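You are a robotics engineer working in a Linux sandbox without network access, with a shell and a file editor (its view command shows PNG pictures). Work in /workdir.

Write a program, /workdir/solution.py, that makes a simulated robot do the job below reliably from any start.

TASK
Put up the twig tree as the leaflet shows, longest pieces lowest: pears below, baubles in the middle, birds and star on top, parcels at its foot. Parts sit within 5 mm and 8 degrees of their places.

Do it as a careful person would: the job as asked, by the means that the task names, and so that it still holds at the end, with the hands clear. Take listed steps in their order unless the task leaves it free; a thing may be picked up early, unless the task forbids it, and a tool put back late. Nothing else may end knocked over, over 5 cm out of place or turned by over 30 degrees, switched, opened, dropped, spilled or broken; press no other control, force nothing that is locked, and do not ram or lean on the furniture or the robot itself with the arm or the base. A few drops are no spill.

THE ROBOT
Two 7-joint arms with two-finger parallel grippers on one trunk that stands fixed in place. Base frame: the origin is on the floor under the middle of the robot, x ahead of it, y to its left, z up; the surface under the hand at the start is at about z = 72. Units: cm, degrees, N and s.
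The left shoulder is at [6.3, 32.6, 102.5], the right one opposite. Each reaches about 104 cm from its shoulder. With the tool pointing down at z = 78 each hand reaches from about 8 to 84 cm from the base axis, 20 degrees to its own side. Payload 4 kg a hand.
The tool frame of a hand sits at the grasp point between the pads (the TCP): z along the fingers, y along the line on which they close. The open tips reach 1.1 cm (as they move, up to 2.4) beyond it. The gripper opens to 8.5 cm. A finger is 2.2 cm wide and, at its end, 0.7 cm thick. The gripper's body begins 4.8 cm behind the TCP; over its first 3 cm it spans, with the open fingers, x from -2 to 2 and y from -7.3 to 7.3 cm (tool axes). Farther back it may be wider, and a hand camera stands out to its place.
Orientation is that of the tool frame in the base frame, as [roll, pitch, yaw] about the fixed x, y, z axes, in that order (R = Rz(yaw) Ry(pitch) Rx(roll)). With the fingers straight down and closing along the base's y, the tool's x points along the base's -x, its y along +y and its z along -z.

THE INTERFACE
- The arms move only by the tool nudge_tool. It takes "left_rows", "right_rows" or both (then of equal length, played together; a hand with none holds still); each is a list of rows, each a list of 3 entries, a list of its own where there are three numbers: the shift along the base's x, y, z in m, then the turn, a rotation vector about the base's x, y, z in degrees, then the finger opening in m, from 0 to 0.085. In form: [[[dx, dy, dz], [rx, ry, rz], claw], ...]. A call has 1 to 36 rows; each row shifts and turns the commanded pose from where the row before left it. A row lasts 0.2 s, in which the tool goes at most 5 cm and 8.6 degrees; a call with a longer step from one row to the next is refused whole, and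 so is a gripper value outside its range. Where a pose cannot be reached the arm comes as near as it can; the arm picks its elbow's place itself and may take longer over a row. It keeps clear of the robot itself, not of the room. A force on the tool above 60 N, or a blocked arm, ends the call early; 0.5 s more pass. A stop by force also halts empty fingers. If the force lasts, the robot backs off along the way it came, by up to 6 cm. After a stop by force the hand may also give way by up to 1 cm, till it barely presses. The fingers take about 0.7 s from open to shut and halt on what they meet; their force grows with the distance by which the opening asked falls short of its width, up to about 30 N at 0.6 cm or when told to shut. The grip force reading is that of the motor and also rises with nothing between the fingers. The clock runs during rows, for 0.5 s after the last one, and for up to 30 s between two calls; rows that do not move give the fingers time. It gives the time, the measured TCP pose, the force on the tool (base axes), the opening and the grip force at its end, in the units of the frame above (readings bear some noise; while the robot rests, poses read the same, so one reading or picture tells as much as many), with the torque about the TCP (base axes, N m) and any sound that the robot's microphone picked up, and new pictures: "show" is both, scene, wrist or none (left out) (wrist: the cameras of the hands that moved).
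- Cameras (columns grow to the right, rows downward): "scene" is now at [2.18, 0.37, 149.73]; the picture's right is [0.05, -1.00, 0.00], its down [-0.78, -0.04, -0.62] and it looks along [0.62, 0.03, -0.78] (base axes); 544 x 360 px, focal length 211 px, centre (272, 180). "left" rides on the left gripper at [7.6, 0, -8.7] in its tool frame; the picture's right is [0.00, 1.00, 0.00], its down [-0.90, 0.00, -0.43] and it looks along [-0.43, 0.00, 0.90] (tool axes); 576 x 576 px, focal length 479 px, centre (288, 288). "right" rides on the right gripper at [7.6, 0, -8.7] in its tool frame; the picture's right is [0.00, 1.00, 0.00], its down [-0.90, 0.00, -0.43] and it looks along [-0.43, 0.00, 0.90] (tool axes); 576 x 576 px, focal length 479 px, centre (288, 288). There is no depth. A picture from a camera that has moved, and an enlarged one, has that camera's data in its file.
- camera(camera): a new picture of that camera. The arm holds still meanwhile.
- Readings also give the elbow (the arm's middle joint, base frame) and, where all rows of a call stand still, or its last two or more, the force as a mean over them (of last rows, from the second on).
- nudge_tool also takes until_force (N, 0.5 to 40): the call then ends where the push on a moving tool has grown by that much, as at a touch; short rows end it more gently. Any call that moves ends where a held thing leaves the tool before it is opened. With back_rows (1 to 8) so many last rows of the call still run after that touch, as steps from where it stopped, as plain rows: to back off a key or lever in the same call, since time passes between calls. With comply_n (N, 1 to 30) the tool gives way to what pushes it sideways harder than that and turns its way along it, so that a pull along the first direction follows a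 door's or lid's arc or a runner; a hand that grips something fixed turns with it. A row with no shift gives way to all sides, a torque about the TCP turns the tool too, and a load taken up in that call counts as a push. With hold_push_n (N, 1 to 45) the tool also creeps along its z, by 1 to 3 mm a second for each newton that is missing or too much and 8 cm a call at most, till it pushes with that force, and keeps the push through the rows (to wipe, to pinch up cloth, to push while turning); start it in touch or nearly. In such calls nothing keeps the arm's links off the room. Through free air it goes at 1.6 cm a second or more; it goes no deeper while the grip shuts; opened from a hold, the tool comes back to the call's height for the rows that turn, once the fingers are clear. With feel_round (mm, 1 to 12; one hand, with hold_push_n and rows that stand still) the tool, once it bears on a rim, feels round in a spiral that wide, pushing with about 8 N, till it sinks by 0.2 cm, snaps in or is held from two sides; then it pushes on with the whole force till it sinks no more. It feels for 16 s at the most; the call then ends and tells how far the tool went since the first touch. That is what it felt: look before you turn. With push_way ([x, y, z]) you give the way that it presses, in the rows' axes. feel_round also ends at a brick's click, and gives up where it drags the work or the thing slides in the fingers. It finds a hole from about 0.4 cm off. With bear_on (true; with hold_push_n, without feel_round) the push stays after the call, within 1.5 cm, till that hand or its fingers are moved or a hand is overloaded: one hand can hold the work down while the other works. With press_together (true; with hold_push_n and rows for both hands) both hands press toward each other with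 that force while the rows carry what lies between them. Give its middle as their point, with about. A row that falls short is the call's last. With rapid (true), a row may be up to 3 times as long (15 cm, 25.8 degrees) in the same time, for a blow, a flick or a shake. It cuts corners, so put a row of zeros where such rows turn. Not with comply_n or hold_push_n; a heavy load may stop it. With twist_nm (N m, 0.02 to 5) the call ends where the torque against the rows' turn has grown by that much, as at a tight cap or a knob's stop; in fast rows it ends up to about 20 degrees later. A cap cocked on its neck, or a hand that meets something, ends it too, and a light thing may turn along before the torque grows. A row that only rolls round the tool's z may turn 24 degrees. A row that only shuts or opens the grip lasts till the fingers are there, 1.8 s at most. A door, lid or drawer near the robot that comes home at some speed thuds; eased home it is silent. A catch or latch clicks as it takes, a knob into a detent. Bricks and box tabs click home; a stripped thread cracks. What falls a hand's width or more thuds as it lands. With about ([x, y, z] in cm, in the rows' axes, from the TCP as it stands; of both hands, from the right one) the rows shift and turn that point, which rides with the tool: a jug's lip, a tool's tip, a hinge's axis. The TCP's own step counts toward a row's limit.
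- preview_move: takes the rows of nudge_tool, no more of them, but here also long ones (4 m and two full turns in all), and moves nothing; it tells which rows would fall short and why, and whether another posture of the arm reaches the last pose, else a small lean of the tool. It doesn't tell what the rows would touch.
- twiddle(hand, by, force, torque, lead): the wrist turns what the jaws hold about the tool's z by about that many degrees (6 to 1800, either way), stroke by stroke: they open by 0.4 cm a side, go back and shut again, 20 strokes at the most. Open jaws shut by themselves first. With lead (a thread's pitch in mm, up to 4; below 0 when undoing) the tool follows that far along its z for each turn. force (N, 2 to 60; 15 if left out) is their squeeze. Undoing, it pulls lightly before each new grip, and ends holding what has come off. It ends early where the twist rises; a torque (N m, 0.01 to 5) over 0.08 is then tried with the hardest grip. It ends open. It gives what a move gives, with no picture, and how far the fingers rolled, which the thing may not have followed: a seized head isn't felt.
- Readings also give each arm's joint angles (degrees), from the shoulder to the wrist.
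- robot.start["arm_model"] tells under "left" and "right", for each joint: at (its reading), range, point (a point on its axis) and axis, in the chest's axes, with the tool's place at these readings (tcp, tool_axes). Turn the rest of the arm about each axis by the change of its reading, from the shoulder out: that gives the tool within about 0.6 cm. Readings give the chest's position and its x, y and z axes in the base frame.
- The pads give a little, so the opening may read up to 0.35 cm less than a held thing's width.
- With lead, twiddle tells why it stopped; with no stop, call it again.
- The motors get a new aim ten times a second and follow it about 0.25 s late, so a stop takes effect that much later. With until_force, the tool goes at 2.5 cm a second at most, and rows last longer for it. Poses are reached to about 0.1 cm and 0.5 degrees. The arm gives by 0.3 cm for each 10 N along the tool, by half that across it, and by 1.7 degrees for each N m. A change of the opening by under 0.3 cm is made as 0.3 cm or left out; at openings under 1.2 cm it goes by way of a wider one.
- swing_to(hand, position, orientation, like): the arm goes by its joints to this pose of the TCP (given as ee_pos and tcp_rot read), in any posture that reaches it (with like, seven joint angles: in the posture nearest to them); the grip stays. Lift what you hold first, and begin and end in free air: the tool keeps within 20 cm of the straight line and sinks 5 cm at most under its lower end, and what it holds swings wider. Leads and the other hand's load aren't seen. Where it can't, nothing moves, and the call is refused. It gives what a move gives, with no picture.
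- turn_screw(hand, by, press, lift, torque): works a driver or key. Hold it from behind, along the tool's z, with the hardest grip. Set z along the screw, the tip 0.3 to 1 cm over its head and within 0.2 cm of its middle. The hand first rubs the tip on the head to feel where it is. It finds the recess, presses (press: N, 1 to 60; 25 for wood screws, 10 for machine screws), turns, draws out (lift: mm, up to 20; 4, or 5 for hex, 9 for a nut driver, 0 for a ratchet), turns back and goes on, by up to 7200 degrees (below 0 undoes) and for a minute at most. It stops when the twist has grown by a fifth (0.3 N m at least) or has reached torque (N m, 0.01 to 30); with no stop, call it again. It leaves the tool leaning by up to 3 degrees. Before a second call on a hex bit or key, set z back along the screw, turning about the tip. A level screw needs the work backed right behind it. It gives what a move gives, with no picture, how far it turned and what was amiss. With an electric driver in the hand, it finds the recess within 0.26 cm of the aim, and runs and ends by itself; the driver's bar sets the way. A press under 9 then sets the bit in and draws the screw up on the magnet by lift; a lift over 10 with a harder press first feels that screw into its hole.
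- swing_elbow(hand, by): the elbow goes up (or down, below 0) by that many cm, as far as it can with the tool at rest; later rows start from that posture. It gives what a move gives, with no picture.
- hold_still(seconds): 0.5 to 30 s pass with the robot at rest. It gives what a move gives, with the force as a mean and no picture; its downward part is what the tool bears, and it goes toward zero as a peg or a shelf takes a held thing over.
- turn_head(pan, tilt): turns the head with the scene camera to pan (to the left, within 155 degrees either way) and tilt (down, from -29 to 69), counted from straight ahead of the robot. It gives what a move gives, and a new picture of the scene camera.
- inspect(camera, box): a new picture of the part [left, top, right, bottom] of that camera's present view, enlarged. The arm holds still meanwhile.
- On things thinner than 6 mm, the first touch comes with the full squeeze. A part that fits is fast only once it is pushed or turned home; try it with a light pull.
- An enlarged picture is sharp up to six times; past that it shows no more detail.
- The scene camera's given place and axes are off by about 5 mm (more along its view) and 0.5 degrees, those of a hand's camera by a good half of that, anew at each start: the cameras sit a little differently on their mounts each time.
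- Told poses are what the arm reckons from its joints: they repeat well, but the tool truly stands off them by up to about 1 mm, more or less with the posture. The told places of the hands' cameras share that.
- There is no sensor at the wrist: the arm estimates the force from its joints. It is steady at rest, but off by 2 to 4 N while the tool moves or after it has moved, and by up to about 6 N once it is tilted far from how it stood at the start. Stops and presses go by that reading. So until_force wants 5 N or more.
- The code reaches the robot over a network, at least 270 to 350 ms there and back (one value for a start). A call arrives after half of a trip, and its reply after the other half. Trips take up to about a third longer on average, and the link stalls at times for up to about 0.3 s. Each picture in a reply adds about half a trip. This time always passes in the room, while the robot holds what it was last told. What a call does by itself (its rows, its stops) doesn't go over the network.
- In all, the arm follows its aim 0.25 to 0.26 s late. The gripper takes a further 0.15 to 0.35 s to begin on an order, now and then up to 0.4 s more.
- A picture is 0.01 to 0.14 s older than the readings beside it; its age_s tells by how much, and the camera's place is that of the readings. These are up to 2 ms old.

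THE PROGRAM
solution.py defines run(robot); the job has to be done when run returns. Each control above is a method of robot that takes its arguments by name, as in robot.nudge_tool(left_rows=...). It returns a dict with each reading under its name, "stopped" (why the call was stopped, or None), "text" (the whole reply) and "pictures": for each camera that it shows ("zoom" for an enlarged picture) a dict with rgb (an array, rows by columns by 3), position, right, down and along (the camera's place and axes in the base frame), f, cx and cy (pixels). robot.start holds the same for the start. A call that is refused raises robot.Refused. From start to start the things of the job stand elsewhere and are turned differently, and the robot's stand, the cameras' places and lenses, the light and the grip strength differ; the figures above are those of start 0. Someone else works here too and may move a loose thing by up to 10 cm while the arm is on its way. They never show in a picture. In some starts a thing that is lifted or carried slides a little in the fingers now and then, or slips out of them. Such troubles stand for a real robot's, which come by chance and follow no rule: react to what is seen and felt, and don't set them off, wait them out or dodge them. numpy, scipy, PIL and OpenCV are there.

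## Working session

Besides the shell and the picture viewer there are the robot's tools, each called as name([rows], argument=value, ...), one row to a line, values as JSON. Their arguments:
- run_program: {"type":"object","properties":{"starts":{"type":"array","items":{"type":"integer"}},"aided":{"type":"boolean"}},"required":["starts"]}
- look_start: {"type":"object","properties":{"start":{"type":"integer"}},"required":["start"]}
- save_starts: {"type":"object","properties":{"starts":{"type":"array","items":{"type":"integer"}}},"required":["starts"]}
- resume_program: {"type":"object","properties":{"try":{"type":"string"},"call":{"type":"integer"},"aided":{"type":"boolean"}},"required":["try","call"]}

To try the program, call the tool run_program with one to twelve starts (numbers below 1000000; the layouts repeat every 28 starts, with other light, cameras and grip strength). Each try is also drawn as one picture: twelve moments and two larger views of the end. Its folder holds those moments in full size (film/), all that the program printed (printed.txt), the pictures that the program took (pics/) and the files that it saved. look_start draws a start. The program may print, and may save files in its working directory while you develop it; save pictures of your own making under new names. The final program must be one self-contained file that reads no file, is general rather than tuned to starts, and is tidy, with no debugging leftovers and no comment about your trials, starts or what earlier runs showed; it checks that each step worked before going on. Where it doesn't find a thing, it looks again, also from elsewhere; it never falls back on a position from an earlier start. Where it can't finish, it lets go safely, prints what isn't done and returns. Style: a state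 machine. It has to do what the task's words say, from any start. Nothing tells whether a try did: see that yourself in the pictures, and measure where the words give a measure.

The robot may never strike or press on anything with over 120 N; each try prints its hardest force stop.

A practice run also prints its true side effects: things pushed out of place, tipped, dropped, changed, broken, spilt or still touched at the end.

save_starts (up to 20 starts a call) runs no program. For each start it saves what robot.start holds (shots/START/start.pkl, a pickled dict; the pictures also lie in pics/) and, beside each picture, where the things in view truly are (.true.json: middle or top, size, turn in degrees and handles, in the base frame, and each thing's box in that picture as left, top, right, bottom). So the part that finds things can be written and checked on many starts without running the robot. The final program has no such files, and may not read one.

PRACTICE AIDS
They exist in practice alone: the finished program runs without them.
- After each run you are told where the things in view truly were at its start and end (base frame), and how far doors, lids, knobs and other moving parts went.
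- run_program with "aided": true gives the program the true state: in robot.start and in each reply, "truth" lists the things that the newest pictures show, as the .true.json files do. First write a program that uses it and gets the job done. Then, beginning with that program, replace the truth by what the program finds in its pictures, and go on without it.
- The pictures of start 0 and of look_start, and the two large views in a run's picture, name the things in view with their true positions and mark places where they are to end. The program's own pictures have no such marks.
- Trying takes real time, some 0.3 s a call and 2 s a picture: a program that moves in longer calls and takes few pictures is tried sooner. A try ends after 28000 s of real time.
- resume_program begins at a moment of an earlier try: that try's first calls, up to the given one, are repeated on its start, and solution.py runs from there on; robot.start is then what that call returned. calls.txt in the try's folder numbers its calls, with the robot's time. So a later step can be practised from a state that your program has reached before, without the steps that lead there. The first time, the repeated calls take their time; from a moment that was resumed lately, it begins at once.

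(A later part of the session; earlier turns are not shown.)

```bash
cd /workdir && cat src/c_fit.py src/d_find.py
```

```text
# ---------------------------------------------------------------------------
# Pictures, and fitting shapes to the edges in them.
# ---------------------------------------------------------------------------

FREE, UPRIGHT, FIXED = (2, 2, 2, 30, 30, 30), (2, 2, 0.05, 0.2, 0.2, 30), (0.001,) * 6
CONTRAST = np.array([[0.3, 0.45, 0.25], [2.2, -2.2, 0.0], [0.0, 1.6, -1.6]], np.float32)


class View:
    """A picture with its camera. `masks` lists (shape, pose) of what stands in front of the scene."""

    def __init__(self, picture, correction=None, hand=None, masks=()):
        self.rgb = np.ascontiguousarray(picture["rgb"], np.uint8)
        told = pose(picture["position"], frame(picture["along"], picture["down"]))
        self.told = told
        self.pose = told if correction is None else told @ correction
        self.f = float(picture["f"])
        self.centre = np.array([picture["cx"] - 0.5, picture["cy"] - 0.5])
        self.size = np.array(self.rgb.shape[1::-1])
        self.hand = hand
        self.masks = list(masks)
        self._levels = {}

    @property
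    def eye(self):
        return self.pose[:3, 3]

    def local(self, points):
        return (points - self.eye) @ self.pose[:3, :3]

    def project(self, points):
        p = self.local(np.asarray(points, float))
        return self.centre + self.f * p[..., :2] / np.maximum(p[..., 2:], 0.1)

    def inside(self, pixels, border=2):
        return ((pixels >= border) & (pixels < self.size - 1 - border)).all(-1)

    def ray(self, pixels):
        flat = (np.asarray(pixels, float) - self.centre) / self.f
        return unit(np.concatenate([flat, np.ones_like(flat[..., :1])], -1) @ self.pose[:3, :3].T)

    def on_level(self, pixels, z):
        ray = self.ray(pixels)
        return self.eye + ray * (z - self.eye[2]) / np.minimum(ray[..., 2:], -1e-3)

    def scale(self, point):
        """Pixels per cm at this point."""
        return self.f / max(self.local(point)[2], 1.0)

    def level(self, k):
        """The picture, halved k times, in channels that stress changes of hue."""
        if k not in self._levels:
            if k == 0:
                rooted = np.sqrt(self.rgb.astype(np.float32) * np.float32(1 / 255) + np.float32(0.02))
                self._levels[0] = cv2.GaussianBlur(cv2.transform(rooted, CONTRAST), (0, 0), 0.7)
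            else:
                self._levels[k] = cv2.pyrDown(self.level(k - 1))
        return self._levels[k]

    def hidden(self, points, others=()):
        """Which points are covered by the masks or by these other (shape, pose)."""
        return hidden_from(self.eye, points, self.masks + list(others))


def hidden_from(eye, points, solids):
    """Which points these (shape, pose) hide from the eye."""
    covered = np.zeros(len(points), bool)
    sight = unit(points - eye)
    for shape, place in solids:
        near = np.linalg.norm(np.cross(sight, apply(place, shape.centre) - eye), axis=1) < shape.radius
        if near.any():
            back = inv(place)
            covered[near] |= shape.crossings(apply(back, eye), apply(back, points[near])).min(1) < 0.997
    return covered


class Outline:
    """Points on the edges of a shape that a view can see, with their normals in the picture."""

    def __init__(self, shape, place, view, spacing, others=()):
        ends, owners = [], []
        for k, points in enumerate(shape.solids):
            if k not in shape.blind:
                pixels = view.project(apply(place, points)).astype(np.float32)
                loop = points[cv2.convexHull(pixels, returnPoints=False)[:, 0]]
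                ends.append(np.stack([loop, np.roll(loop, -1, axis=0)], 1))
                owners.append(np.full(len(loop), k))
        eye = apply(inv(place), view.eye)
        facing = (unit(eye - shape.marks[:, 0]) * shape.marks[:, 2]).sum(1) > 0.15
        ends = np.vstack(ends + [shape.marks[facing, :2]])
        owners = np.concatenate(owners + [np.full(facing.sum(), -1)])
        pixels = view.project(apply(place, ends))
        sides = pixels[:, 1] - pixels[:, 0]
        lengths = np.linalg.norm(sides, axis=1) / np.where(owners < 0, 0.7 * spacing, spacing)
        run = np.cumsum(lengths)
        stops = np.arange(0.5, run[-1], max(1.0, run[-1] / 3000))
        side = np.searchsorted(run, stops)
        share = 1 - (run[side] - stops) / lengths[side]
        points = ends[side, 0] + share[:, None] * (ends[side, 1] - ends[side, 0])
        normals = unit(sides[side])[:, ::-1] * [1, -1]
        owners = owners[side]
        world = apply(place, points)
        keep = view.inside(view.project(world), 4) & (view.local(world)[:, 2] > 1)
        points, normals, owners, world = points[keep], normals[keep], owners[keep], world[keep]
        if len(points):
            entry = shape.crossings(eye, points)
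            entry[np.flatnonzero(owners >= 0), owners[owners >= 0]] = np.inf
            sunk = (1 - entry) * np.linalg.norm(points - eye, axis=1)[:, None]
            alike = (shape.paints[owners][:, None] == shape.paints) & (owners >= 0)[:, None]
            keep = ~((sunk > 0.08) | (alike & (sunk > -0.5))).any(1) & ~view.hidden(world, others)
            points, normals, owners = points[keep], normals[keep], owners[keep]
        self.points, self.normals, self.owners = points, normals, owners


def find_edges(view, pixels, normals, reach):
    """The three strongest edges within `reach` pixels along each normal: offsets and strengths (0 to 1)."""
    k = int(np.clip(np.log2(max(reach, 1) / 6), 0, 4))
    step = 2.0 ** k
    half = int(np.ceil(reach / step)) + 2
    line = pixels[:, None] / step + np.arange(-half, half + 1)[:, None] * normals[:, None]
    sideways = 1.5 * normals[:, None, ::-1] * [1, -1]
    profile = sum(cv2.remap(view.level(k), (line + s * sideways).astype(np.float32), None, cv2.INTER_LINEAR,
                            borderMode=cv2.BORDER_REPLICATE) for s in (-1, 0, 1)) / 3
    slope = np.linalg.norm(profile[:, 2:] - profile[:, :-2], axis=2)
    before, here, after = slope[:, :-2], slope[:, 1:-1], slope[:, 2:]
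    peaks = np.where((here >= before) & (here > after), here, 0)
    offsets = np.arange(2 - half, half - 1) + 0.5 * (before - after) / np.minimum(before - 2 * here + after, -1e-9)
    best = np.argsort(-peaks, axis=1)[:, :3]
    peaks = np.take_along_axis(peaks, best, 1) ** 2
    offsets = np.where(peaks > 0, np.take_along_axis(offsets, best, 1), 0)
    return offsets * step, peaks / (peaks + 0.035 ** 2)


class Body:
    """A shape with a pose to be fitted to these views. `slack` gives how far it may lie from its first pose:
    cm along, then degrees about, the `axes` (those of the base frame if left out)."""

    def __init__(self, shape, place, views, slack=FREE, axes=None, pivot=None):
        self.shape, self.pose, self.first, self.views = shape, place.copy(), place.copy(), list(views)
        self.pivot = shape.centre if pivot is None else np.asarray(pivot, float)
        axes = np.kron(np.eye(2), np.eye(3) if axes is None else axes)
        self.prior = axes @ np.diag(np.r_[slack[:3], np.radians(slack[3:])] ** -2.0) @ axes.T
        self.score, self.scores, self.spread = 0.0, [], np.full(6, np.inf)

    def drift(self):
        return np.r_[apply(self.pose, self.pivot) - apply(self.first, self.pivot),
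                     cv2.Rodrigues(self.pose[:3, :3] @ self.first[:3, :3].T)[0][:, 0]]

    def move(self, step):
        rot, centre = cv2.Rodrigues(step[3:].copy())[0], apply(self.pose, self.pivot)
        self.pose = pose(centre + step[:3] - rot @ centre, rot) @ self.pose


def fit(bodies, reaches=(0.5, 0.25, 0.12, 0.06), others=(), loose=(), count=120):
    """Moves the bodies till their outlines lie on the pictures' edges, searching `reaches` cm wide in turn.

    `loose` lists (views, slack): groups of views whose camera may shift and turn by so much, together.
    Returns the correction found for each group. Each body gets a score: the share of its outline confirmed.
    """
    size = 6 * (len(bodies) + len(loose))
    group = {id(view): k for k, (members, _) in enumerate(loose) for view in members}
    corrections = [np.eye(4) for _ in loose]
    for reach in reaches:
        sights = []
        for b, body in enumerate(bodies):
            rest = [(other.shape, other.pose) for other in bodies if other is not body] + list(others)
            for view in body.views:
                scale = view.scale(apply(body.pose, body.shape.centre))
                spacing = np.clip(scale * body.shape.radius * 7 / count, 2.0, 14.0)
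                outline = Outline(body.shape, body.pose, view, spacing, rest)
                if len(outline.points) > 3:
                    pixels = view.project(apply(body.pose, outline.points))
                    width = max(reach * scale, 2.5)
                    offsets, strengths = find_edges(view, pixels, outline.normals, width)
                    found = (pixels * outline.normals).sum(1)[:, None] + offsets
                    sights.append((b, view, outline, found, strengths, width, scale))
        for narrowing in (0.8, 0.55, 0.4, 0.3):
            normal, pull = np.zeros((size, size)), np.zeros(size)
            for b, view, outline, found, strengths, width, scale in sights:
                body, rot = bodies[b], view.pose[:3, :3]
                world = apply(body.pose, outline.points)
                local = view.local(world)
                flat = local[:, :2] / local[:, 2:]
                misses = found - ((view.centre + view.f * flat) * outline.normals).sum(1)[:, None]
                trust = strengths / (1 + (misses / (width * narrowing)) ** 2) ** 2
                pick = np.arange(len(world)), trust.argmax(1)
                weight = trust[pick] / (width * 0.6) ** 2
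                slope = np.column_stack([outline.normals, -(flat * outline.normals).sum(1)]) * view.f / local[:, 2:]
                rows = np.zeros((len(world), size))
                rows[:, 6 * b:6 * b + 3] = slope @ rot.T
                rows[:, 6 * b + 3:6 * b + 6] = np.cross(world - apply(body.pose, body.pivot), slope @ rot.T)
                if id(view) in group:
                    c = 6 * (len(bodies) + group[id(view)])
                    rows[:, c:c + 6] = -np.hstack([slope, np.cross(local, slope)])
                normal += rows.T @ (rows * weight[:, None])
                pull += rows.T @ (weight * misses[pick])
            priors = [(body.prior, body.drift()) for body in bodies]
            priors += [(np.diag(np.r_[slack[:3], np.radians(slack[3:])] ** -2.0),
                        np.r_[t[:3, 3], cv2.Rodrigues(t[:3, :3])[0][:, 0]])
                       for (_, slack), t in zip(loose, corrections)]
            for k, (prior, drift) in enumerate(priors):
                normal[6 * k:6 * k + 6, 6 * k:6 * k + 6] += prior
                pull[6 * k:6 * k + 6] -= prior @ drift
            steps = np.linalg.solve(normal, pull).reshape(-1, 6)
            for body, step in zip(bodies, steps):
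                body.move(step)
            for k, step in enumerate(steps[len(bodies):]):
                change = pose(step[:3], cv2.Rodrigues(step[3:].copy())[0])
                corrections[k] = corrections[k] @ change
                for view in loose[k][0]:
                    view.pose = view.pose @ change
    spreads = np.sqrt(np.diag(np.linalg.inv(normal))).reshape(-1, 6)
    for b, body in enumerate(bodies):
        hits = {}
        for _, view, outline, found, strengths, width, scale in (s for s in sights if s[0] == b):
            misses = found - (view.project(apply(body.pose, outline.points)) * outline.normals).sum(1)[:, None]
            hits[id(view)] = (strengths * (np.abs(misses) < max(1.2, 0.035 * scale))).max(1)
        body.scores = [float(hits[id(v)].mean()) if id(v) in hits else None for v in body.views]
        body.seen = [len(hits.get(id(v), ())) for v in body.views]
        body.score = float(np.concatenate(list(hits.values())).mean()) if hits else 0.0
        body.spread = spreads[b]
    return corrections


# ---------------------------------------------------------------------------
# Finding things: paints in the pictures, their evidence in space, and a search for each kind's pose.
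# ---------------------------------------------------------------------------

SURE = 0.42
TABLE_TINT = np.array([-0.1, 0.24])
# Paint, weight, then the mean and the spread of (magenta, warmth, brightness), taken against the table's.
PALETTE = [
    (PLAIN, 20, -0.005, 0.015, 0.0, 0.018, 0.03, 0.1), (PLAIN, 8, 0.02, -0.04, 0.1, 0.016, 0.032, 0.12),
    (PLAIN, 6, 0.01, 0.0, -0.3, 0.021, 0.042, 0.2), (PLAIN, 0.5, -0.01, 0.1, -0.8, 0.03, 0.08, 0.4),
    (BARK, 1.4, 0.13, -0.02, -0.3, 0.028, 0.07, 0.25), (BARK, 0.8, 0.12, 0.13, -1.0, 0.04, 0.1, 0.35),
    (GOLD, 0.3, -0.25, 0.23, 0.45, 0.09, 0.16, 0.2), (GOLD, 0.4, -0.41, 0.7, -0.28, 0.11, 0.17, 0.3),
    (GOLD, 0.4, -0.88, 1.4, -0.72, 0.2, 0.25, 0.3),
    (WHITE, 1, 0.06, -0.23, 0.6, 0.035, 0.04, 0.2), (WHITE, 1, 0.0, -0.14, -0.03, 0.045, 0.045, 0.22),
    (RED, 0.3, 1.3, 0.9, -0.63, 0.25, 0.2, 0.35), (RED, 0.3, 0.85, 0.44, 0.06, 0.2, 0.15, 0.25),
    (BLUE, 0.2, 0.01, -0.88, 0.36, 0.08, 0.2, 0.2), (BLUE, 0.3, 0.03, -1.37, -0.69, 0.1, 0.28, 0.4),
    (PURPLE, 0.3, 1.0, -0.6, -0.2, 0.2, 0.1, 0.5),
    (GREEN, 2, -0.52, -0.19, -0.15, 0.09, 0.05, 0.2), (GREEN, 0.3, -0.4, -0.15, -0.7, 0.15, 0.08, 0.4),
    (WOOD, 2, -0.035, 0.2, 0.4, 0.025, 0.055, 0.13), (WOOD, 0.4, -0.13, 0.04, 0.44, 0.05, 0.07, 0.09),
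    (WOOD, 0.5, -0.06, 0.36, -0.23, 0.03, 0.08, 0.3), (BLACK, 1, 0.07, -0.33, -0.5, 0.04, 0.05, 0.35),
]
TINT_LOW, TINT_STEP, TINT_CELLS = np.array([-1.3, -1.9, -2.2]), np.array([0.015, 0.03, 0.08]), (190, 124, 42)


@functools.cache
def paint_table():
    """The likeliest paint for each cell of the tint space."""
    axes = np.ix_(*[low + step * (np.arange(n) + 0.5) for low, step, n in zip(TINT_LOW, TINT_STEP, TINT_CELLS)])
    best, table = np.zeros(TINT_CELLS), np.zeros(TINT_CELLS, np.uint8)
    for paint, weight, *numbers in PALETTE:
        far = sum(((axis - mean) / spread) ** 2 for axis, mean, spread in zip(axes, numbers, numbers[3:]))
        odds = weight / np.prod(numbers[3:]) * (1 + far / 10) ** -6.5
        table[odds > best] = paint
        best = np.maximum(best, odds)
    return table


def tints(view):
    """Each pixel's magenta, warmth and brightness, against those of the table in the same picture."""
    logs = np.log(cv2.GaussianBlur(view.rgb.astype(np.float32), (0, 0), 0.8) + 4)
    tint = cv2.transform(logs, np.array([[1, -2, 1], [1, 0, -1], [1 / 3, 1 / 3, 1 / 3]], np.float32))
    sample = tint[::6, ::6].reshape(-1, 3)
    sample = sample[(np.abs(sample[:, :2] - TABLE_TINT) < [0.14, 0.15]).all(1)]
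    return tint - (np.median(sample, axis=0) if len(sample) > 200 else np.r_[TABLE_TINT, 4.8]).astype(np.float32)


def silhouette(view, solids, margin):
    """The pixels that these (shape, pose) cover, and so many more around them."""
    covered = np.zeros(view.rgb.shape[:2], np.uint8)
    for shape, place in solids:
        for points in (apply(place, solid) for solid in shape.solids):
            if view.local(points)[:, 2].min() > 1:
                loop = cv2.convexHull(view.project(points).astype(np.int32))
                cv2.fillConvexPoly(covered, loop, 1)
                cv2.polylines(covered, [loop], True, 1, 2 * margin + 1)
    return covered > 0


def paint_map(view, table=None, known=()):
    """The paint at each pixel; UNSEEN on the robot, beyond the table's outline and on known things."""
    cells = np.clip((tints(view) - TINT_LOW) / TINT_STEP, 0, np.subtract(TINT_CELLS, 1)).astype(np.intp)
    paints = paint_table()[cells[..., 0], cells[..., 1], cells[..., 2]]
    paints[silhouette(view, view.masks, 4)] = UNSEEN
    racks = [(shape, place) for shape, place in known if WOOD in shape.paints]
    if racks:
        paints[(paints == WOOD) & ~silhouette(view, racks, 3)] = GOLD
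    for shape, place in known:
        covered = silhouette(view, [(shape, place)], 2)
        if covered.any():
            paints[covered & np.isin(paints, list({WHITE, *shape.paints} - {PLAIN, WOOD}))] = UNSEEN
    if table is not None:
        coarse = np.stack(np.meshgrid(*[np.arange(2, n, 4) for n in view.size]), -1)
        beyond = table_margin(table, view.on_level(coarse, TABLE)) < 0
        paints[beyond.repeat(4, 0).repeat(4, 1)[:view.size[1], :view.size[0]]] = UNSEEN
    return paints


def tally(views, maps, corner, step, nx, ny):
    """How many views show each paint at each cell of a level grid."""
    counts = np.zeros((UNSEEN, ny * nx), np.float32)
    for view, paints in zip(views, maps):
        lens = np.array([[view.f, 0, view.centre[0]], [0, view.f, view.centre[1]], [0, 0, 1]])
        warp = lens @ np.column_stack([view.pose[0, :3] * step, view.pose[1, :3] * step, view.local(corner)])
        layer = cv2.warpPerspective(paints, warp, (nx, ny), flags=cv2.INTER_NEAREST | cv2.WARP_INVERSE_MAP,
                                    borderValue=UNSEEN).ravel()
        seen = np.flatnonzero(layer != UNSEEN)
        counts[layer[seen], seen] += 1
    return counts.reshape(UNSEEN, ny, nx)


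def table_outline(views):
    """The near right and far left corner of the table top, as far as the views show it."""
    def extent(lines):
        return np.median([np.flatnonzero(line)[[0, -1]] for line in lines if line.any()], axis=0).astype(int)

    corner = np.array([0, -80, TABLE])
    counts = tally(views, [paint_map(view) for view in views], corner, 0.5, 260, 320)
    labels, count = ndimage.label(ndimage.binary_opening(counts[PLAIN] > 0.5 * counts.sum(0), np.ones((5, 5))))
    if not count:
        raise Trouble("the table is not to be seen")
    top = labels == 1 + np.bincount(labels.ravel())[1:].argmax()
    near, far = extent(top)
    return corner[:2] + 0.5 * np.column_stack([(near, far), extent(top.T[near + 6:near + 30])])


def table_margin(table, points):
    """How far inside the table's outline these points are."""
    return np.minimum(points[..., :2] - table[0], table[1] - points[..., :2]).min(-1)


class Volume:
    """For each paint and each small cell of a box: how well the views agree that the cell has that paint."""

    STEP = 0.3

    def __init__(self, views, low, high, table, known=()):
        self.views, self.low, self.known = list(views), np.asarray(low, float), list(known)
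        nx, ny, nz = self.cells = np.ceil((high - self.low) / self.STEP).astype(int)
        self.evidence = np.zeros((UNSEEN, nz, ny, nx), np.int8)
        self._peaks = {}
        maps = [paint_map(view, table, [thing.solid for thing in known]) for view in views]
        for k in range(nz):
            corner = self.low + k * self.STEP * EZ
            counts = tally(views, maps, corner, self.STEP, nx, ny)
            seen = counts.sum(0)
            votes = 0.8 * counts + 0.2 * seen - 1.2 * counts[PLAIN]
            votes[STEEL] = 0.7 * counts[WHITE] + 0.3 * seen
            if corner[2] > TABLE + 2.4:
                votes[BARK] -= 1.2 * counts[WOOD]
            self.evidence[:, k] = 100 * votes / (seen + 0.3)

    def peaks(self, paint, width):
        """Places where a lump of this paint, about so wide, stands out; the clearest first."""
        if (paint, width) not in self._peaks:
            size = (int(width / self.STEP) | 1,) * 2
            smooth = np.array([cv2.blur(layer.astype(np.int16), size) for layer in self.evidence[paint]])
            smooth = (smooth[:-2] + smooth[1:-1] + smooth[2:]) // 3
            cells = np.argwhere(smooth > 25)
            cells = cells[np.argsort(-smooth[tuple(cells.T)])]
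            places, found = self.low + self.STEP * (cells[:, ::-1] + EZ), []
            while len(places) and len(found) < 150:
                found.append(places[0])
                places = places[(((places - places[0]) * [1, 1, 0.5]) ** 2).sum(1) > max(width, 1.2) ** 2]
            found = np.reshape(found, (-1, 3))
            for shape, place in (thing.solid for thing in self.known):
                found = found[shape.heights(apply(inv(place), found)) > 0.2]
            self._peaks[paint, width] = found
        return self._peaks[paint, width]

    def score(self, kind, rots, origins):
        """The mean evidence at the kind's probes, for stacks of rotations and origins."""
        spots = (np.reshape(rots, (-1, 3)).astype(np.float32) @ (kind.probes.T / self.STEP)).reshape(*rots.shape[:-1], -1)
        spots += ((origins - self.low) / self.STEP + 0.5)[..., None].astype(np.float32)
        sunk = np.maximum(TABLE - self.low[2] - self.STEP * (spots[..., 2, :].min(-1) - 0.5), 0)
        index = kind.probe_paints.astype(np.int32)
        for k in (2, 1, 0):
            index = index * int(self.cells[k]) + spots[..., k, :].clip(0, self.cells[k] - 1).astype(np.int32)
        return self.evidence.take(index).mean(-1) / 100 - 0.3 * sunk

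    def guesses(self, kind, count, level=None):
        """Rough poses for things of this kind, the likeliest first; upright ones if a level is given."""
        rng, upright = np.random.default_rng(0), level is not None
        anchor, paint, width = kind.anchor
        tried = np.array([turn(EZ * yaw) for yaw in range(0, 360, 6)])
        if not upright:
            tried = all_turns(3000 if kind.shape.radius > 3 else 300)
        rots, origins = [], []
        for place in self.peaks(paint, width)[:20 * count]:
            at = place - tried @ anchor
            if upright:
                at[:, 2] = level
            best = np.argsort(-self.score(kind, tried, at))[:5]
            rots, origins = rots + list(tried[best]), origins + list(at[best])
        if not rots:
            return []
        rots, origins = np.array(rots), np.array(origins)
        freedom = np.array([1, 1, 0, 0, 0, 1] if upright else [1] * 6) * np.repeat([1, 1.5 / kind.shape.radius], 3)
        for size in np.geomspace(0.5 * max(width, 1.0), 0.08, 10):
            steps = rng.normal(size=(32, 6)) * freedom * size * (np.arange(32) > 0)[:, None]
            new_rots = Rotation.from_rotvec(steps[:, 3:]).as_matrix() @ rots[:, None]
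            new_origins = (origins + rots @ kind.shape.centre)[:, None] + steps[:, :3] - new_rots @ kind.shape.centre
            scores = self.score(kind, new_rots, new_origins)
            rows = np.argsort(-scores.max(1))[:max(20 * count, int(0.8 * len(rots)))]
            pick = rows, scores[rows].argmax(1)
            rots, origins, scores = new_rots[pick], new_origins[pick], scores[pick]
        guesses = []
        for place, score in zip(map(pose, origins, rots), scores):
            rivals = [other for other in guesses if np.linalg.norm(apply(place, anchor) - apply(other, anchor)) < 2 * width + 1]
            if score > 0.15 and len(rivals) < 3 - upright and all(kind.apart(place, other) > 1.5 for other in rivals):
                guesses.append(place)
        return guesses[:count]


@functools.cache
def all_turns(count):
    return Rotation.random(count, random_state=0).as_matrix()


def best_views(views, shape, place, count):
    """The views that show most of a shape at this pose, at the largest size."""
    points = apply(place, shape.points[::max(1, len(shape.points) // 24)])
    shown = []
    for view in views:
        inside = view.inside(view.project(points))
        share = (inside & ~view.hidden(points)).mean() if inside.any() else 0
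        shown.append(share ** 2 * view.scale(points.mean(0)))
    return [views[k] for k in np.argsort(shown)[::-1][:count] if shown[k] > 0.1 * max(shown)]


def sighting(volume, kind, place, upright, reaches):
    """A thing fitted to the volume's views from this pose on. An upright one is given more credit."""
    body = Body(kind.shape, place, best_views(volume.views, kind.shape, place, 5), UPRIGHT if upright else FREE)
    fit([body], reaches, [thing.solid for thing in volume.known])
    colour = volume.score(kind, body.pose[:3, :3], body.pose[:3, 3])
    sunk = max(TABLE - 0.2 - apply(body.pose, kind.shape.firm_points)[:, 2].min(), 0)
    thing = Thing(kind, body.pose, (body.score + 0.08 * upright - sunk) * np.sqrt(max(colour, 0)), upright)
    thing.dev = (body.score, colour)  #D
    return thing


def jolted(kind, place, upright, rng):
    """The pose, moved and turned a little at random; now and then also rolled about the thing's length."""
    step = rng.normal(size=6) * ([1, 1, 0, 0, 0, 1] if upright else 1) * np.repeat([0.25, 12], 3)
    middle = kind.probes.mean(0)
    length = np.linalg.svd(kind.probes - middle)[2][0]
    roll = rng.uniform(-180, 180) if not upright and rng.random() < 0.5 else 0
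    return shifted(place @ pose(middle, turn(roll * length)) @ pose(rot=turn(step[3:])) @ pose(-middle), step[:3])


def find(volume, wanted):
    """Things of the wanted kinds (a kind may be listed twice), the best founded first; some may be missing."""
    def chosen():
        missing, found = list(wanted), []
        for thing in sorted(seen, key=lambda thing: -thing.merit):
            if thing.kind in missing and thing.merit > 0.2 and not any(map(thing.overlaps, volume.known + found)):
                missing.remove(thing.kind)
                found.append(thing)
        return found

    seen, rng = [], np.random.default_rng(0)
    for kind in dict.fromkeys(wanted):
        standing = TABLE - kind.shape.points[:, 2].min()
        reaches = (1.5, 0.8, 0.4, 0.2) if kind.flat else (0.8, 0.5, 0.3, 0.15)
        for level in (standing,) if kind.flat else (standing, RACK_TOP, None):
            count = (2 if level else 4) * wanted.count(kind) + 2
            seen += [sighting(volume, kind, place, bool(level), reaches) for place in volume.guesses(kind, count, level)]
    for thing in chosen():
        for k in range(0 if thing.merit > 0.7 else 3 if thing.merit > 0.55 else 18):
            upright = thing.upright and (thing.kind.flat or k % 3 == 0)
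            place = jolted(thing.kind, thing.pose, upright, rng)
            seen.append(sighting(volume, thing.kind, place, upright, (0.8, 0.5, 0.3, 0.15)))
            thing = max(thing, seen[-1], key=lambda thing: thing.merit)
    DEV.seen = seen  #D
    return chosen()


def search(views, low, high, table, wanted, known):
    """Finds the wanted things in a box. What is found for sure is masked, and the rest is looked for again."""
    found, missing = [], list(wanted)
    while missing:
        more = find(Volume(views, low, high, table, known + found), missing)
        sure = [thing for thing in more if thing.merit > SURE]
        if not sure:
            return found + more
        found += sure
        for thing in sure:
            missing.remove(thing.kind)
    return found


MOUNT_SLACK = (0.4, 0.4, 0.6, 0.5, 0.5, 0.5)


def mount_by_fingers(view):
    """How a hand's camera really sits on its mount, from a view of its own fingers."""
    view.masks, found = [], []
    for offset in itertools.product((0, -0.4, 0.4), (0, -0.4, 0.4), (0,)):
        view.pose = view.told @ pose(offset)
        fingers = Body(finger_shape(view.width), view.tool, [view], FIXED)
        fit([fingers], (0.5, 0.3, 0.2, 0.1, 0.05, 0.03), loose=[([view], MOUNT_SLACK)], count=300)
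        found.append((fingers.score, view.pose))
        if fingers.score > 0.88:
            break
    score, view.pose = max(found, key=lambda pair: pair[0])
    DEV.log("fingers", score, len(found))  #D
    return inv(view.told) @ view.pose


def refine_mounts(arms, finger_views, views, things):
    """Makes the two hand cameras agree, by their own fingers and by large things that both see."""
    bodies = [Body(finger_shape(view.width), view.tool, [view], FIXED) for view in finger_views]
    for thing in things:
        sights = [best_views([v for v in views if v.hand is arm], *thing.solid, 5) for arm in arms]
        bodies.append(Body(*thing.solid, sum(sights, []), UPRIGHT))
    groups = [([v for v in finger_views + views if v.hand is arm], MOUNT_SLACK) for arm in arms]
    for arm, correction in zip(arms, fit(bodies, (0.2, 0.1, 0.06, 0.04), loose=groups, count=300)):
        arm.mount = arm.mount @ correction
    for thing, body in zip(things, bodies[len(finger_views):]):
        thing.pose = body.pose
```

```bash
cd /workdir && cat src/e_arm.py src/f_route.py src/g_scene.py
```

```text
# ---------------------------------------------------------------------------
# The arms: kinematics, and the robot's controls.
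# ---------------------------------------------------------------------------

UPPER_ARM, FOREARM, WRIST_TO_TCP = 42.08, 31.43, 30.95
JOINT_LOW = np.array([-172, -123, -172, 14, -172, 10, -171])
JOINT_HIGH = np.array([172, 123, 172, 142, 172, 114, 171])
SWIVEL = 55.0
DOWN = np.diag([-1.0, 1.0, -1.0])
CAMERA = pose((7.6, 0, -8.63), frame((-0.431, 0, 0.902), (-0.902, 0, -0.431)))


class Arm:
    """One arm with its hand and camera."""

    def __init__(self, robot, name):
        self.robot, self.name = robot, name
        self.side = 1 if name == "left" else -1
        model = robot.start["arm_model"][name]
        chest = pose(robot.start["chest position"], np.transpose(robot.start["chest axes"]))
        self.rest_joints = np.array(model["at"], float)
        self.rest_points, self.rest_axes = apply(chest, model["point"]), unit(model["axis"]) @ chest[:3, :3].T
        self.rest_tool = chest @ pose(model["tcp"], frame(model["tool_axes"][2], model["tool_axes"][1]))
        self.skews = np.cross(np.eye(3), self.rest_axes[:, None])
        self.shoulder = self.rest_points[1]
        self.home = pose((40, 42 * self.side, 100), DOWN)
        self.mount = np.eye(4)
        self.other = self.load = self.hold = None
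        self.read(robot.start)
        self.opening = min(self.width, 8.5)

    def read(self, reply):
        def reading(key):
            return np.array(reply[f"{self.name}_{key}"], float)

        self.tool = pose(reading("ee_pos"), Rotation.from_euler("xyz", reading("tcp_rot"), degrees=True).as_matrix())
        self.joints = reading("joint angles")
        self.width, self.force = float(reading("width")), reading("wrist_force")

    def chain(self, joints):
        """The tool's pose, and a point on each joint's axis, and those axes."""
        change = np.radians(joints - self.rest_joints)[:, None, None]
        links = np.tile(np.eye(4), (7, 1, 1))
        links[:, :3, :3] += np.sin(change) * self.skews + (1 - np.cos(change)) * self.skews @ self.skews
        links[:, :3, 3] = self.rest_points - (links[:, :3, :3] @ self.rest_points[..., None])[..., 0]
        for k in range(1, 7):
            links[k] = links[k - 1] @ links[k]
        points = (links[:, :3, :3] @ self.rest_points[..., None])[..., 0] + links[:, :3, 3]
        return links[6] @ self.rest_tool, points, (links[:, :3, :3] @ self.rest_axes[..., None])[..., 0]

    def swivel_axes(self, wrist):
        line = unit(wrist - self.shoulder)
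        up = unit(EZ - line[..., 2:] * line)
        return line, up, self.side * np.cross(up, line)

    def swivel(self, joints):
        """How far the elbow leans outward from its highest place."""
        elbow, wrist = self.chain(joints)[1][[3, 5]]
        _, up, out = self.swivel_axes(wrist)
        return float(np.degrees(np.arctan2((elbow - self.shoulder) @ out, (elbow - self.shoulder) @ up)))

    def postures(self, tools, swivel=SWIVEL):
        """Joint angles, to a few degrees, for a stack of tool poses. Out of reach, the elbow's angle is 0."""
        def between(a, b, axis):
            return np.arctan2((np.cross(a, b) * axis).sum(-1), (a * b).sum(-1))

        tools = np.asarray(tools)
        hand = tools[..., :3, 2]
        wrist = tools[..., :3, 3] - WRIST_TO_TCP * hand
        span = np.linalg.norm(wrist - self.shoulder, axis=-1, keepdims=True).clip(12, UPPER_ARM + FOREARM - 1e-3)
        line, up, out = self.swivel_axes(wrist)
        along = (UPPER_ARM ** 2 - FOREARM ** 2 + span ** 2) / (2 * span)
        cos, sin, _ = bearing(swivel)
        upper = unit(along * line + np.sqrt(UPPER_ARM ** 2 - along ** 2) * (cos * up + sin * out))
        fore = unit(span * line - UPPER_ARM * upper)
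        hinges = [unit(np.cross(a, b)) for a, b in ((EZ, upper), (upper, fore), (fore, hand))]
        return [-self.side, 1, self.side, 1, self.side, 1, self.side] * np.degrees(np.stack([
            between(EY, hinges[0], EZ), between(EZ, upper, hinges[0]), between(hinges[0], hinges[1], upper),
            between(upper, fore, hinges[1]), between(hinges[1], hinges[2], fore), between(fore, hand, hinges[2]),
            between(hinges[2], -tools[..., :3, 1], hand)], -1))

    def ease(self, tools):
        """By how many degrees the joints stay clear of their limits over the usual range of the elbow;
        less where the wrist comes near the robot's trunk."""
        wrist = tools[..., :2, 3] - WRIST_TO_TCP * tools[..., :2, 2]
        rooms = [joint_room(self.postures(tools, SWIVEL + more)) for more in (-10, 10)]
        return np.min(rooms + [3 * (np.linalg.norm(wrist, axis=-1) - 27), 3 * (wrist[..., 0] - 14)], axis=0)

    def follow(self, joints, path):
        """The postures along a path, as the robot picks them (least joint motion); None past a limit."""
        postures = []
        for target in path:
            for share in (0.5, 1.0):
                tool, points, axes = self.chain(joints)
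                jacobian = np.hstack([np.cross(axes, tool[:3, 3] - points), axes]).T
                error = np.r_[target[:3, 3] - tool[:3, 3], cv2.Rodrigues(target[:3, :3] @ tool[:3, :3].T)[0][:, 0]]
                joints = joints + share * np.degrees(jacobian.T @ np.linalg.solve(jacobian @ jacobian.T, error))
            if joint_room(joints) < min(0, joint_room(self.joints) - 0.5):
                return None
            postures.append(joints)
        return postures

    def spine(self, joints):
        """Points along the arm's links, from the middle of the upper arm to the back of the hand."""
        tool, points, _ = self.chain(joints)
        corners = [points[2], points[3], points[5], apply(tool, (0, 0, -20))]
        return np.vstack([np.linspace(a, b, n) for a, b, n in zip(corners, corners[1:], (5, 8, 4))])

    def call(self, control, **arguments):
        try:
            reply = getattr(self.robot, control)(**arguments)
        except self.robot.Refused as refusal:
            raise Trouble(f"{control} was refused: {refusal}") from refusal
        for arm in (self, self.other):
            if f"{arm.name}_ee_pos" in reply:
                arm.read(reply)
        return reply

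    def play(self, path, start=None, **options):
        """Runs through these poses, a row each. Returns why the robot stopped early, or None."""
        poses = [self.tool if start is None else start] + list(path)
        rows = [[((b[:3, 3] - a[:3, 3]) / 100).tolist(), turn_vector(b[:3, :3] @ a[:3, :3].T).tolist(),
                 self.opening / 100] for a, b in zip(poses, poses[1:])]
        for k in range(0, len(rows), 36):
            stopped = self.call("nudge_tool", **{f"{self.name}_rows": rows[k:k + 36]}, **options)["stopped"]
            if stopped:
                return stopped
        return None

    def slide(self, target, step=2.0, **options):
        """Goes straight to a pose."""
        return self.play(glide(self.tool, target, step, min(8.0, 4 * step)), **options)

    def grip(self, opening):
        self.opening = float(np.clip(opening, 0, 8.5))
        self.play([self.tool])

    def swing(self, target):
        """Goes to a pose by its joints, to end in the usual posture."""
        self.call("swing_to", hand=self.name, position=target[:3, 3].tolist(),
                  orientation=Rotation.from_matrix(target[:3, :3]).as_euler("xyz", degrees=True).tolist(),
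                  like=self.postures(target).tolist())

    def set_elbow(self, joints):
        """Swings the elbow to where it is in this posture."""
        rise = self.chain(joints)[1][3, 2] - self.chain(self.joints)[1][3, 2]
        if abs(rise) > 1:
            self.call("swing_elbow", hand=self.name, by=float(rise))

    def masks(self):
        """This arm as (shape, pose), for what it hides in a picture."""
        elbow, wrist = self.chain(self.joints)[1][[3, 5]]
        links = [(rod(elbow, wrist, 6, 5.5, 8), BLACK), (rod(wrist, apply(self.tool, (0, 0, -20)), 5.5, 4.5, 8), BLACK)]
        return [(gripper(self.width), self.tool), (Shape(links), np.eye(4))]

    def clouds(self, tool=None):
        """This arm and its load as something to keep clear of: as it stands, or at another pose."""
        joints, tool = (self.joints, self.tool) if tool is None else (self.postures(tool), tool)
        clouds = [(self.spine(joints), 7.0), (apply(tool, gripper(np.ceil(self.width)).skin(1.2)), 0.5)]
        return clouds + [(apply(tool @ inv(self.hold.tool), self.load.kind.shape.skin(0.45)), 0.3)] if self.load else clouds

    def picture(self, target=None, radius=0.0):
        """A picture from this hand, enlarged to show `radius` around the target if one is given."""
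        zoom, lens = 1, self.robot.start["pictures"][self.name]
        size = len(lens["rgb"])
        if target is not None:
            local = apply(inv(self.tool @ CAMERA @ self.mount), target)
            zoom = max([1] + [z for z in (1.5, 2, 3, 4) if size / z > 2 * radius * lens["f"] / local[2]])
        if zoom > 1:
            side = int(size / zoom)
            corner = np.clip(size / 2 + lens["f"] * local[:2] / local[2] - side / 2, 0, size - side).astype(int)
            shot = self.call("inspect", camera=self.name, box=[*corner.tolist(), *(corner + side).tolist()])
            picture = shot["pictures"]["zoom"]
        else:
            picture = self.call("camera", camera=self.name)["pictures"][self.name]
        view = View(picture, self.mount, self, [(gripper(self.width), self.tool)] + self.other.masks())
        view.tool, view.width = self.tool, self.width
        DEV.view(view)  #D
        return view


def joint_room(joints):
    return np.minimum(joints - JOINT_LOW, JOINT_HIGH - joints).min(-1)


def swing_and_roll(a, b):
    """The turn from pose a to pose b: the swing of the z axis (a rotation vector), and the roll about it."""
    swing = unit(np.cross(a[:3, 2], b[:3, 2])) * angle(a[:3, 2], b[:3, 2])
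    return swing, yaw_of((turn(swing) @ a[:3, :3]).T @ b[:3, :3])


def glide(a, b, step=4.0, turn_step=8.0, laps=0):
    """Poses on the straight way from a to b, with `laps` more full turns about the tool's axis."""
    swing, roll = swing_and_roll(a, b)
    roll += 360 * laps
    shift = b[:3, 3] - a[:3, 3]
    count = int(max(np.linalg.norm(shift) / step, np.hypot(np.linalg.norm(swing), roll) / turn_step)) + 1
    return [pose(a[:3, 3] + t * shift, turn(t * swing) @ a[:3, :3] @ turn(t * roll * EZ))
            for t in np.arange(1, count + 1) / count]


# ---------------------------------------------------------------------------
# Keeping clear of things, and finding ways through the air.
# ---------------------------------------------------------------------------

AMPLE = 3.0
ROBOT_FRONT = 17.0


class Clutter:
    """What stands around, as clouds of (points, pad): each point keeps things off by its pad.
    Unless it is `free`, the table and the robot's trunk count as well."""

    def __init__(self, clouds, free=False):
        self.free = free
        self.points = np.vstack([points for points, _ in clouds]).astype(np.float32)
        self.pads = np.concatenate([np.full(len(points), pad, np.float32) for points, pad in clouds])
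        self.squares = (self.points ** 2).sum(1)

    def room(self, shape, place, table=True):
        """How far a shape at this pose stays from everything, up to AMPLE."""
        centre = apply(place, shape.centre).astype(np.float32)
        near = self.squares - 2 * self.points @ centre + centre @ centre < (shape.radius + AMPLE + self.pads) ** 2
        local, pads = apply(inv(place), self.points[near]), self.pads[near]
        near = (np.abs(local - shape.centre) - shape.half).max(1, initial=0) < AMPLE + pads
        room = (shape.heights(local[near]) - pads[near]).min(initial=AMPLE)
        if self.free:
            return float(room)
        low = apply(place, shape.firm_points).min(0)
        return float(min(room, low[0] - ROBOT_FRONT, low[2] - TABLE if table else AMPLE))

    def arm_room(self, spine):
        high = self.points[:, 2] + self.pads > spine[:, 2].min() - 6 - AMPLE
        spans = cdist(spine, self.points[high]) - self.pads[high]
        return float(min(spans.min(initial=99), spine[:, 2].min() - TABLE) - 6)

    def hand_room(self, arm, tool):
        """The room around a hand at this pose, with what it carries."""
        room = self.room(gripper(max(arm.width, arm.opening)), tool)
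        return min(room, self.room(arm.load.kind.shape, tool @ inv(arm.hold.tool))) if arm.load else room


def detours(start, goal, home):
    """Lists of poses to pass through on the way to the goal, the plain ones first."""
    def raised(end, z, back):
        inward = unit((home[:3, 3] - end[:3, 3]) * [1, 1, 0])
        return shifted(end, back * inward + max(z - end[2, 3], 0) * EZ)

    yield []
    top = max(start[2, 3], goal[2, 3])
    for z, back in ((top, 0), (top + 5, 0), (top + 10, 0), (top + 5, 10), (top + 16, 5), (top + 10, 20), (106, 12)):
        first, last = raised(start, z, back), raised(goal, z, back)
        yield from ([first], [last], [first, last])
    out, into = shifted(start, -8 * start[:3, 2]), shifted(goal, -8 * goal[:3, 2])
    yield [out, into]
    rng = np.random.default_rng(0)
    for k in range(24):
        middle = home[:3, 3] + (rng.uniform(-1, 1, 3) * [12, 22, 10] if k else 0)
        first, last = (out, into) if k % 2 else (raised(start, top + 6, 4), raised(goal, top + 6, 4))
        yield [first, pose(middle, start[:3, :3]), pose(middle, goal[:3, :3]), last]
        yield [first, pose(middle, DOWN @ turn(EZ * rng.uniform(-180, 180))), last]


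def lay_path(arm, corners, swivel, step):
    """Poses through the corners, rolling the way that keeps the last joint off its stop, with a rest at each."""
    path, roll_joint = [], arm.joints[6]
    for a, b in zip(corners, corners[1:]):
        wanted = arm.postures(b, swivel)[6]
        laps = round((arm.side * (wanted - roll_joint) - swing_and_roll(a, b)[1]) / 360)
        if max(gap(a, b)) > 0.01 or laps:
            path += path[-1:] + glide(a, b, step, laps=laps)
        roll_joint = wanted
    return path or corners[-1:]


def find_route(arm, goal, clutter, then=(), step=4.0, tries=None):
    """A posture to set out from and a path to the goal, from which the arm can go on through `then`; or None."""
    def clear(path):
        for a, b in zip([arm.tool] + path, path):
            for tool in glide(a, b, 2.2, 6):
                need = min([1.5] + [0.8 * room for end, room in ends if gap(tool, end)[0] < 6])
                if clutter.hand_room(arm, tool) < need - 0.02:
                    return False
        return True

    ends = [(end, clutter.hand_room(arm, end)) for end in (arm.tool, goal)]
    swivel = arm.swivel(arm.joints)
    starts = [arm.joints] if 30 < swivel < 85 else []
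    for wanted in (SWIVEL, 80, 35):
        if abs(wanted - swivel) > 12 and swivel > 0:
            guess = arm.joints + wrap(arm.postures(arm.tool, wanted) - arm.postures(arm.tool, swivel))
            starts += (arm.follow(guess, [arm.tool] * 2) or [])[1:]
    arm_need = min(1.0, clutter.arm_room(arm.spine(arm.joints)) - 0.3)
    for corners in itertools.islice(detours(arm.tool, goal, arm.home), tries):
        path = lay_path(arm, [arm.tool] + corners + [goal], np.clip(swivel, 40, 70), step)
        if joint_room(arm.postures(path) * [1, 1, 1, 1, 1, 1, 0]).min() < -12 or not clear(path):
            continue
        ways = []
        for start in starts or [arm.joints]:
            postures = arm.follow(start, path + list(then))
            if postures and all(clutter.arm_room(arm.spine(q)) > arm_need for q in postures[::-2]):
                ways.append((max(abs(arm.swivel(q) - SWIVEL) for q in postures[::-3]), start))
                if ways[-1][0] < 32:
                    break
        stray, start = min(ways, key=lambda way: way[0], default=(np.inf, None))
        if stray < max(48, abs(swivel - SWIVEL) + 3):
            return start, path
    return None


# ---------------------------------------------------------------------------
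# What is known about the table.
# ---------------------------------------------------------------------------

PARTS = [step.kind for step in leaflet_steps()[1:]]
UNSURVEYED = np.array(list(itertools.product(range(28, 108, 4), (-67, 67), range(74, 102, 4))), float)


class Thing:
    """A thing: its kind, its pose, and how well the pictures bear that out. While it is held, its pose is stale."""

    def __init__(self, kind, place, merit=0.0, upright=False):
        self.kind, self.pose, self.merit, self.upright = kind, place, merit, upright

    @property
    def solid(self):
        return self.kind.shape, self.pose

    @property
    def centre(self):
        return apply(self.pose, self.kind.shape.centre)

    @property
    def cloud(self):
        spacing, pad = (1.4, 0.6) if self.kind is LEAFLET else (0.7, 0.05) if self.kind.flat else (0.45, 0.05)
        return apply(self.pose, self.kind.shape.skin(spacing)), pad

    def overlaps(self, other):
        if np.linalg.norm(self.centre - other.centre) > self.kind.shape.radius + other.kind.shape.radius:
            return False
        return any((a.kind.shape.heights(apply(inv(a.pose) @ b.pose, b.kind.probes)) < 0).mean() > 0.2
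                   for a, b in ((self, other), (other, self)))

    def settle(self):
        """Sets it on the table top, or down into the holder, if it seems to be about there."""
        above = apply(self.pose, self.kind.shape.firm_points)[:, 2].min() - TABLE
        if self.upright and abs(self.pose[2, 3] - RACK_TOP) < 0.25:
            self.pose = shifted(self.pose, (RACK_TOP - self.pose[2, 3]) * EZ)
        elif above < 0.3:
            self.pose = shifted(self.pose, -above * EZ)


class Scene:
    """The things that rest on the table, and the steps with the parts that have been seated."""

    def __init__(self):
        self.table, self.things, self.steps = None, [], leaflet_steps()

    @property
    def base(self):
        return self.steps[0].part

    @property
    def tree(self):
        return [step.part for step in self.steps if step.part]

    @property
    def loose(self):
        return [thing for thing in self.things if not thing.kind.flat and thing not in self.tree]

    def add(self, things):
        for thing in things:
            thing.settle()
            self.things.append(thing)
            if thing.kind is BASE:
                self.steps[0].part = thing

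    def open_steps(self):
        """The steps that may be taken next."""
        waiting = [step for step in self.steps if not step.part]
        return [step for step in waiting if step.stage == waiting[0].stage]

    def solids(self, without=()):
        return [thing.solid for thing in self.things if thing not in without]

    def clutter(self, without=(), more=()):
        return Clutter([thing.cloud for thing in self.things if thing not in without] + [(UNSURVEYED, 0.0), *more])

    def clouds_to_come(self, stage):
        """The parts that are not yet on the tree, but will be before this stage is over."""
        return [Thing(step.kind, step.place).cloud for step in self.steps if not step.part and step.stage <= stage]

    def move_tree(self, motion):
        for part in self.tree:
            part.pose = motion @ part.pose
```

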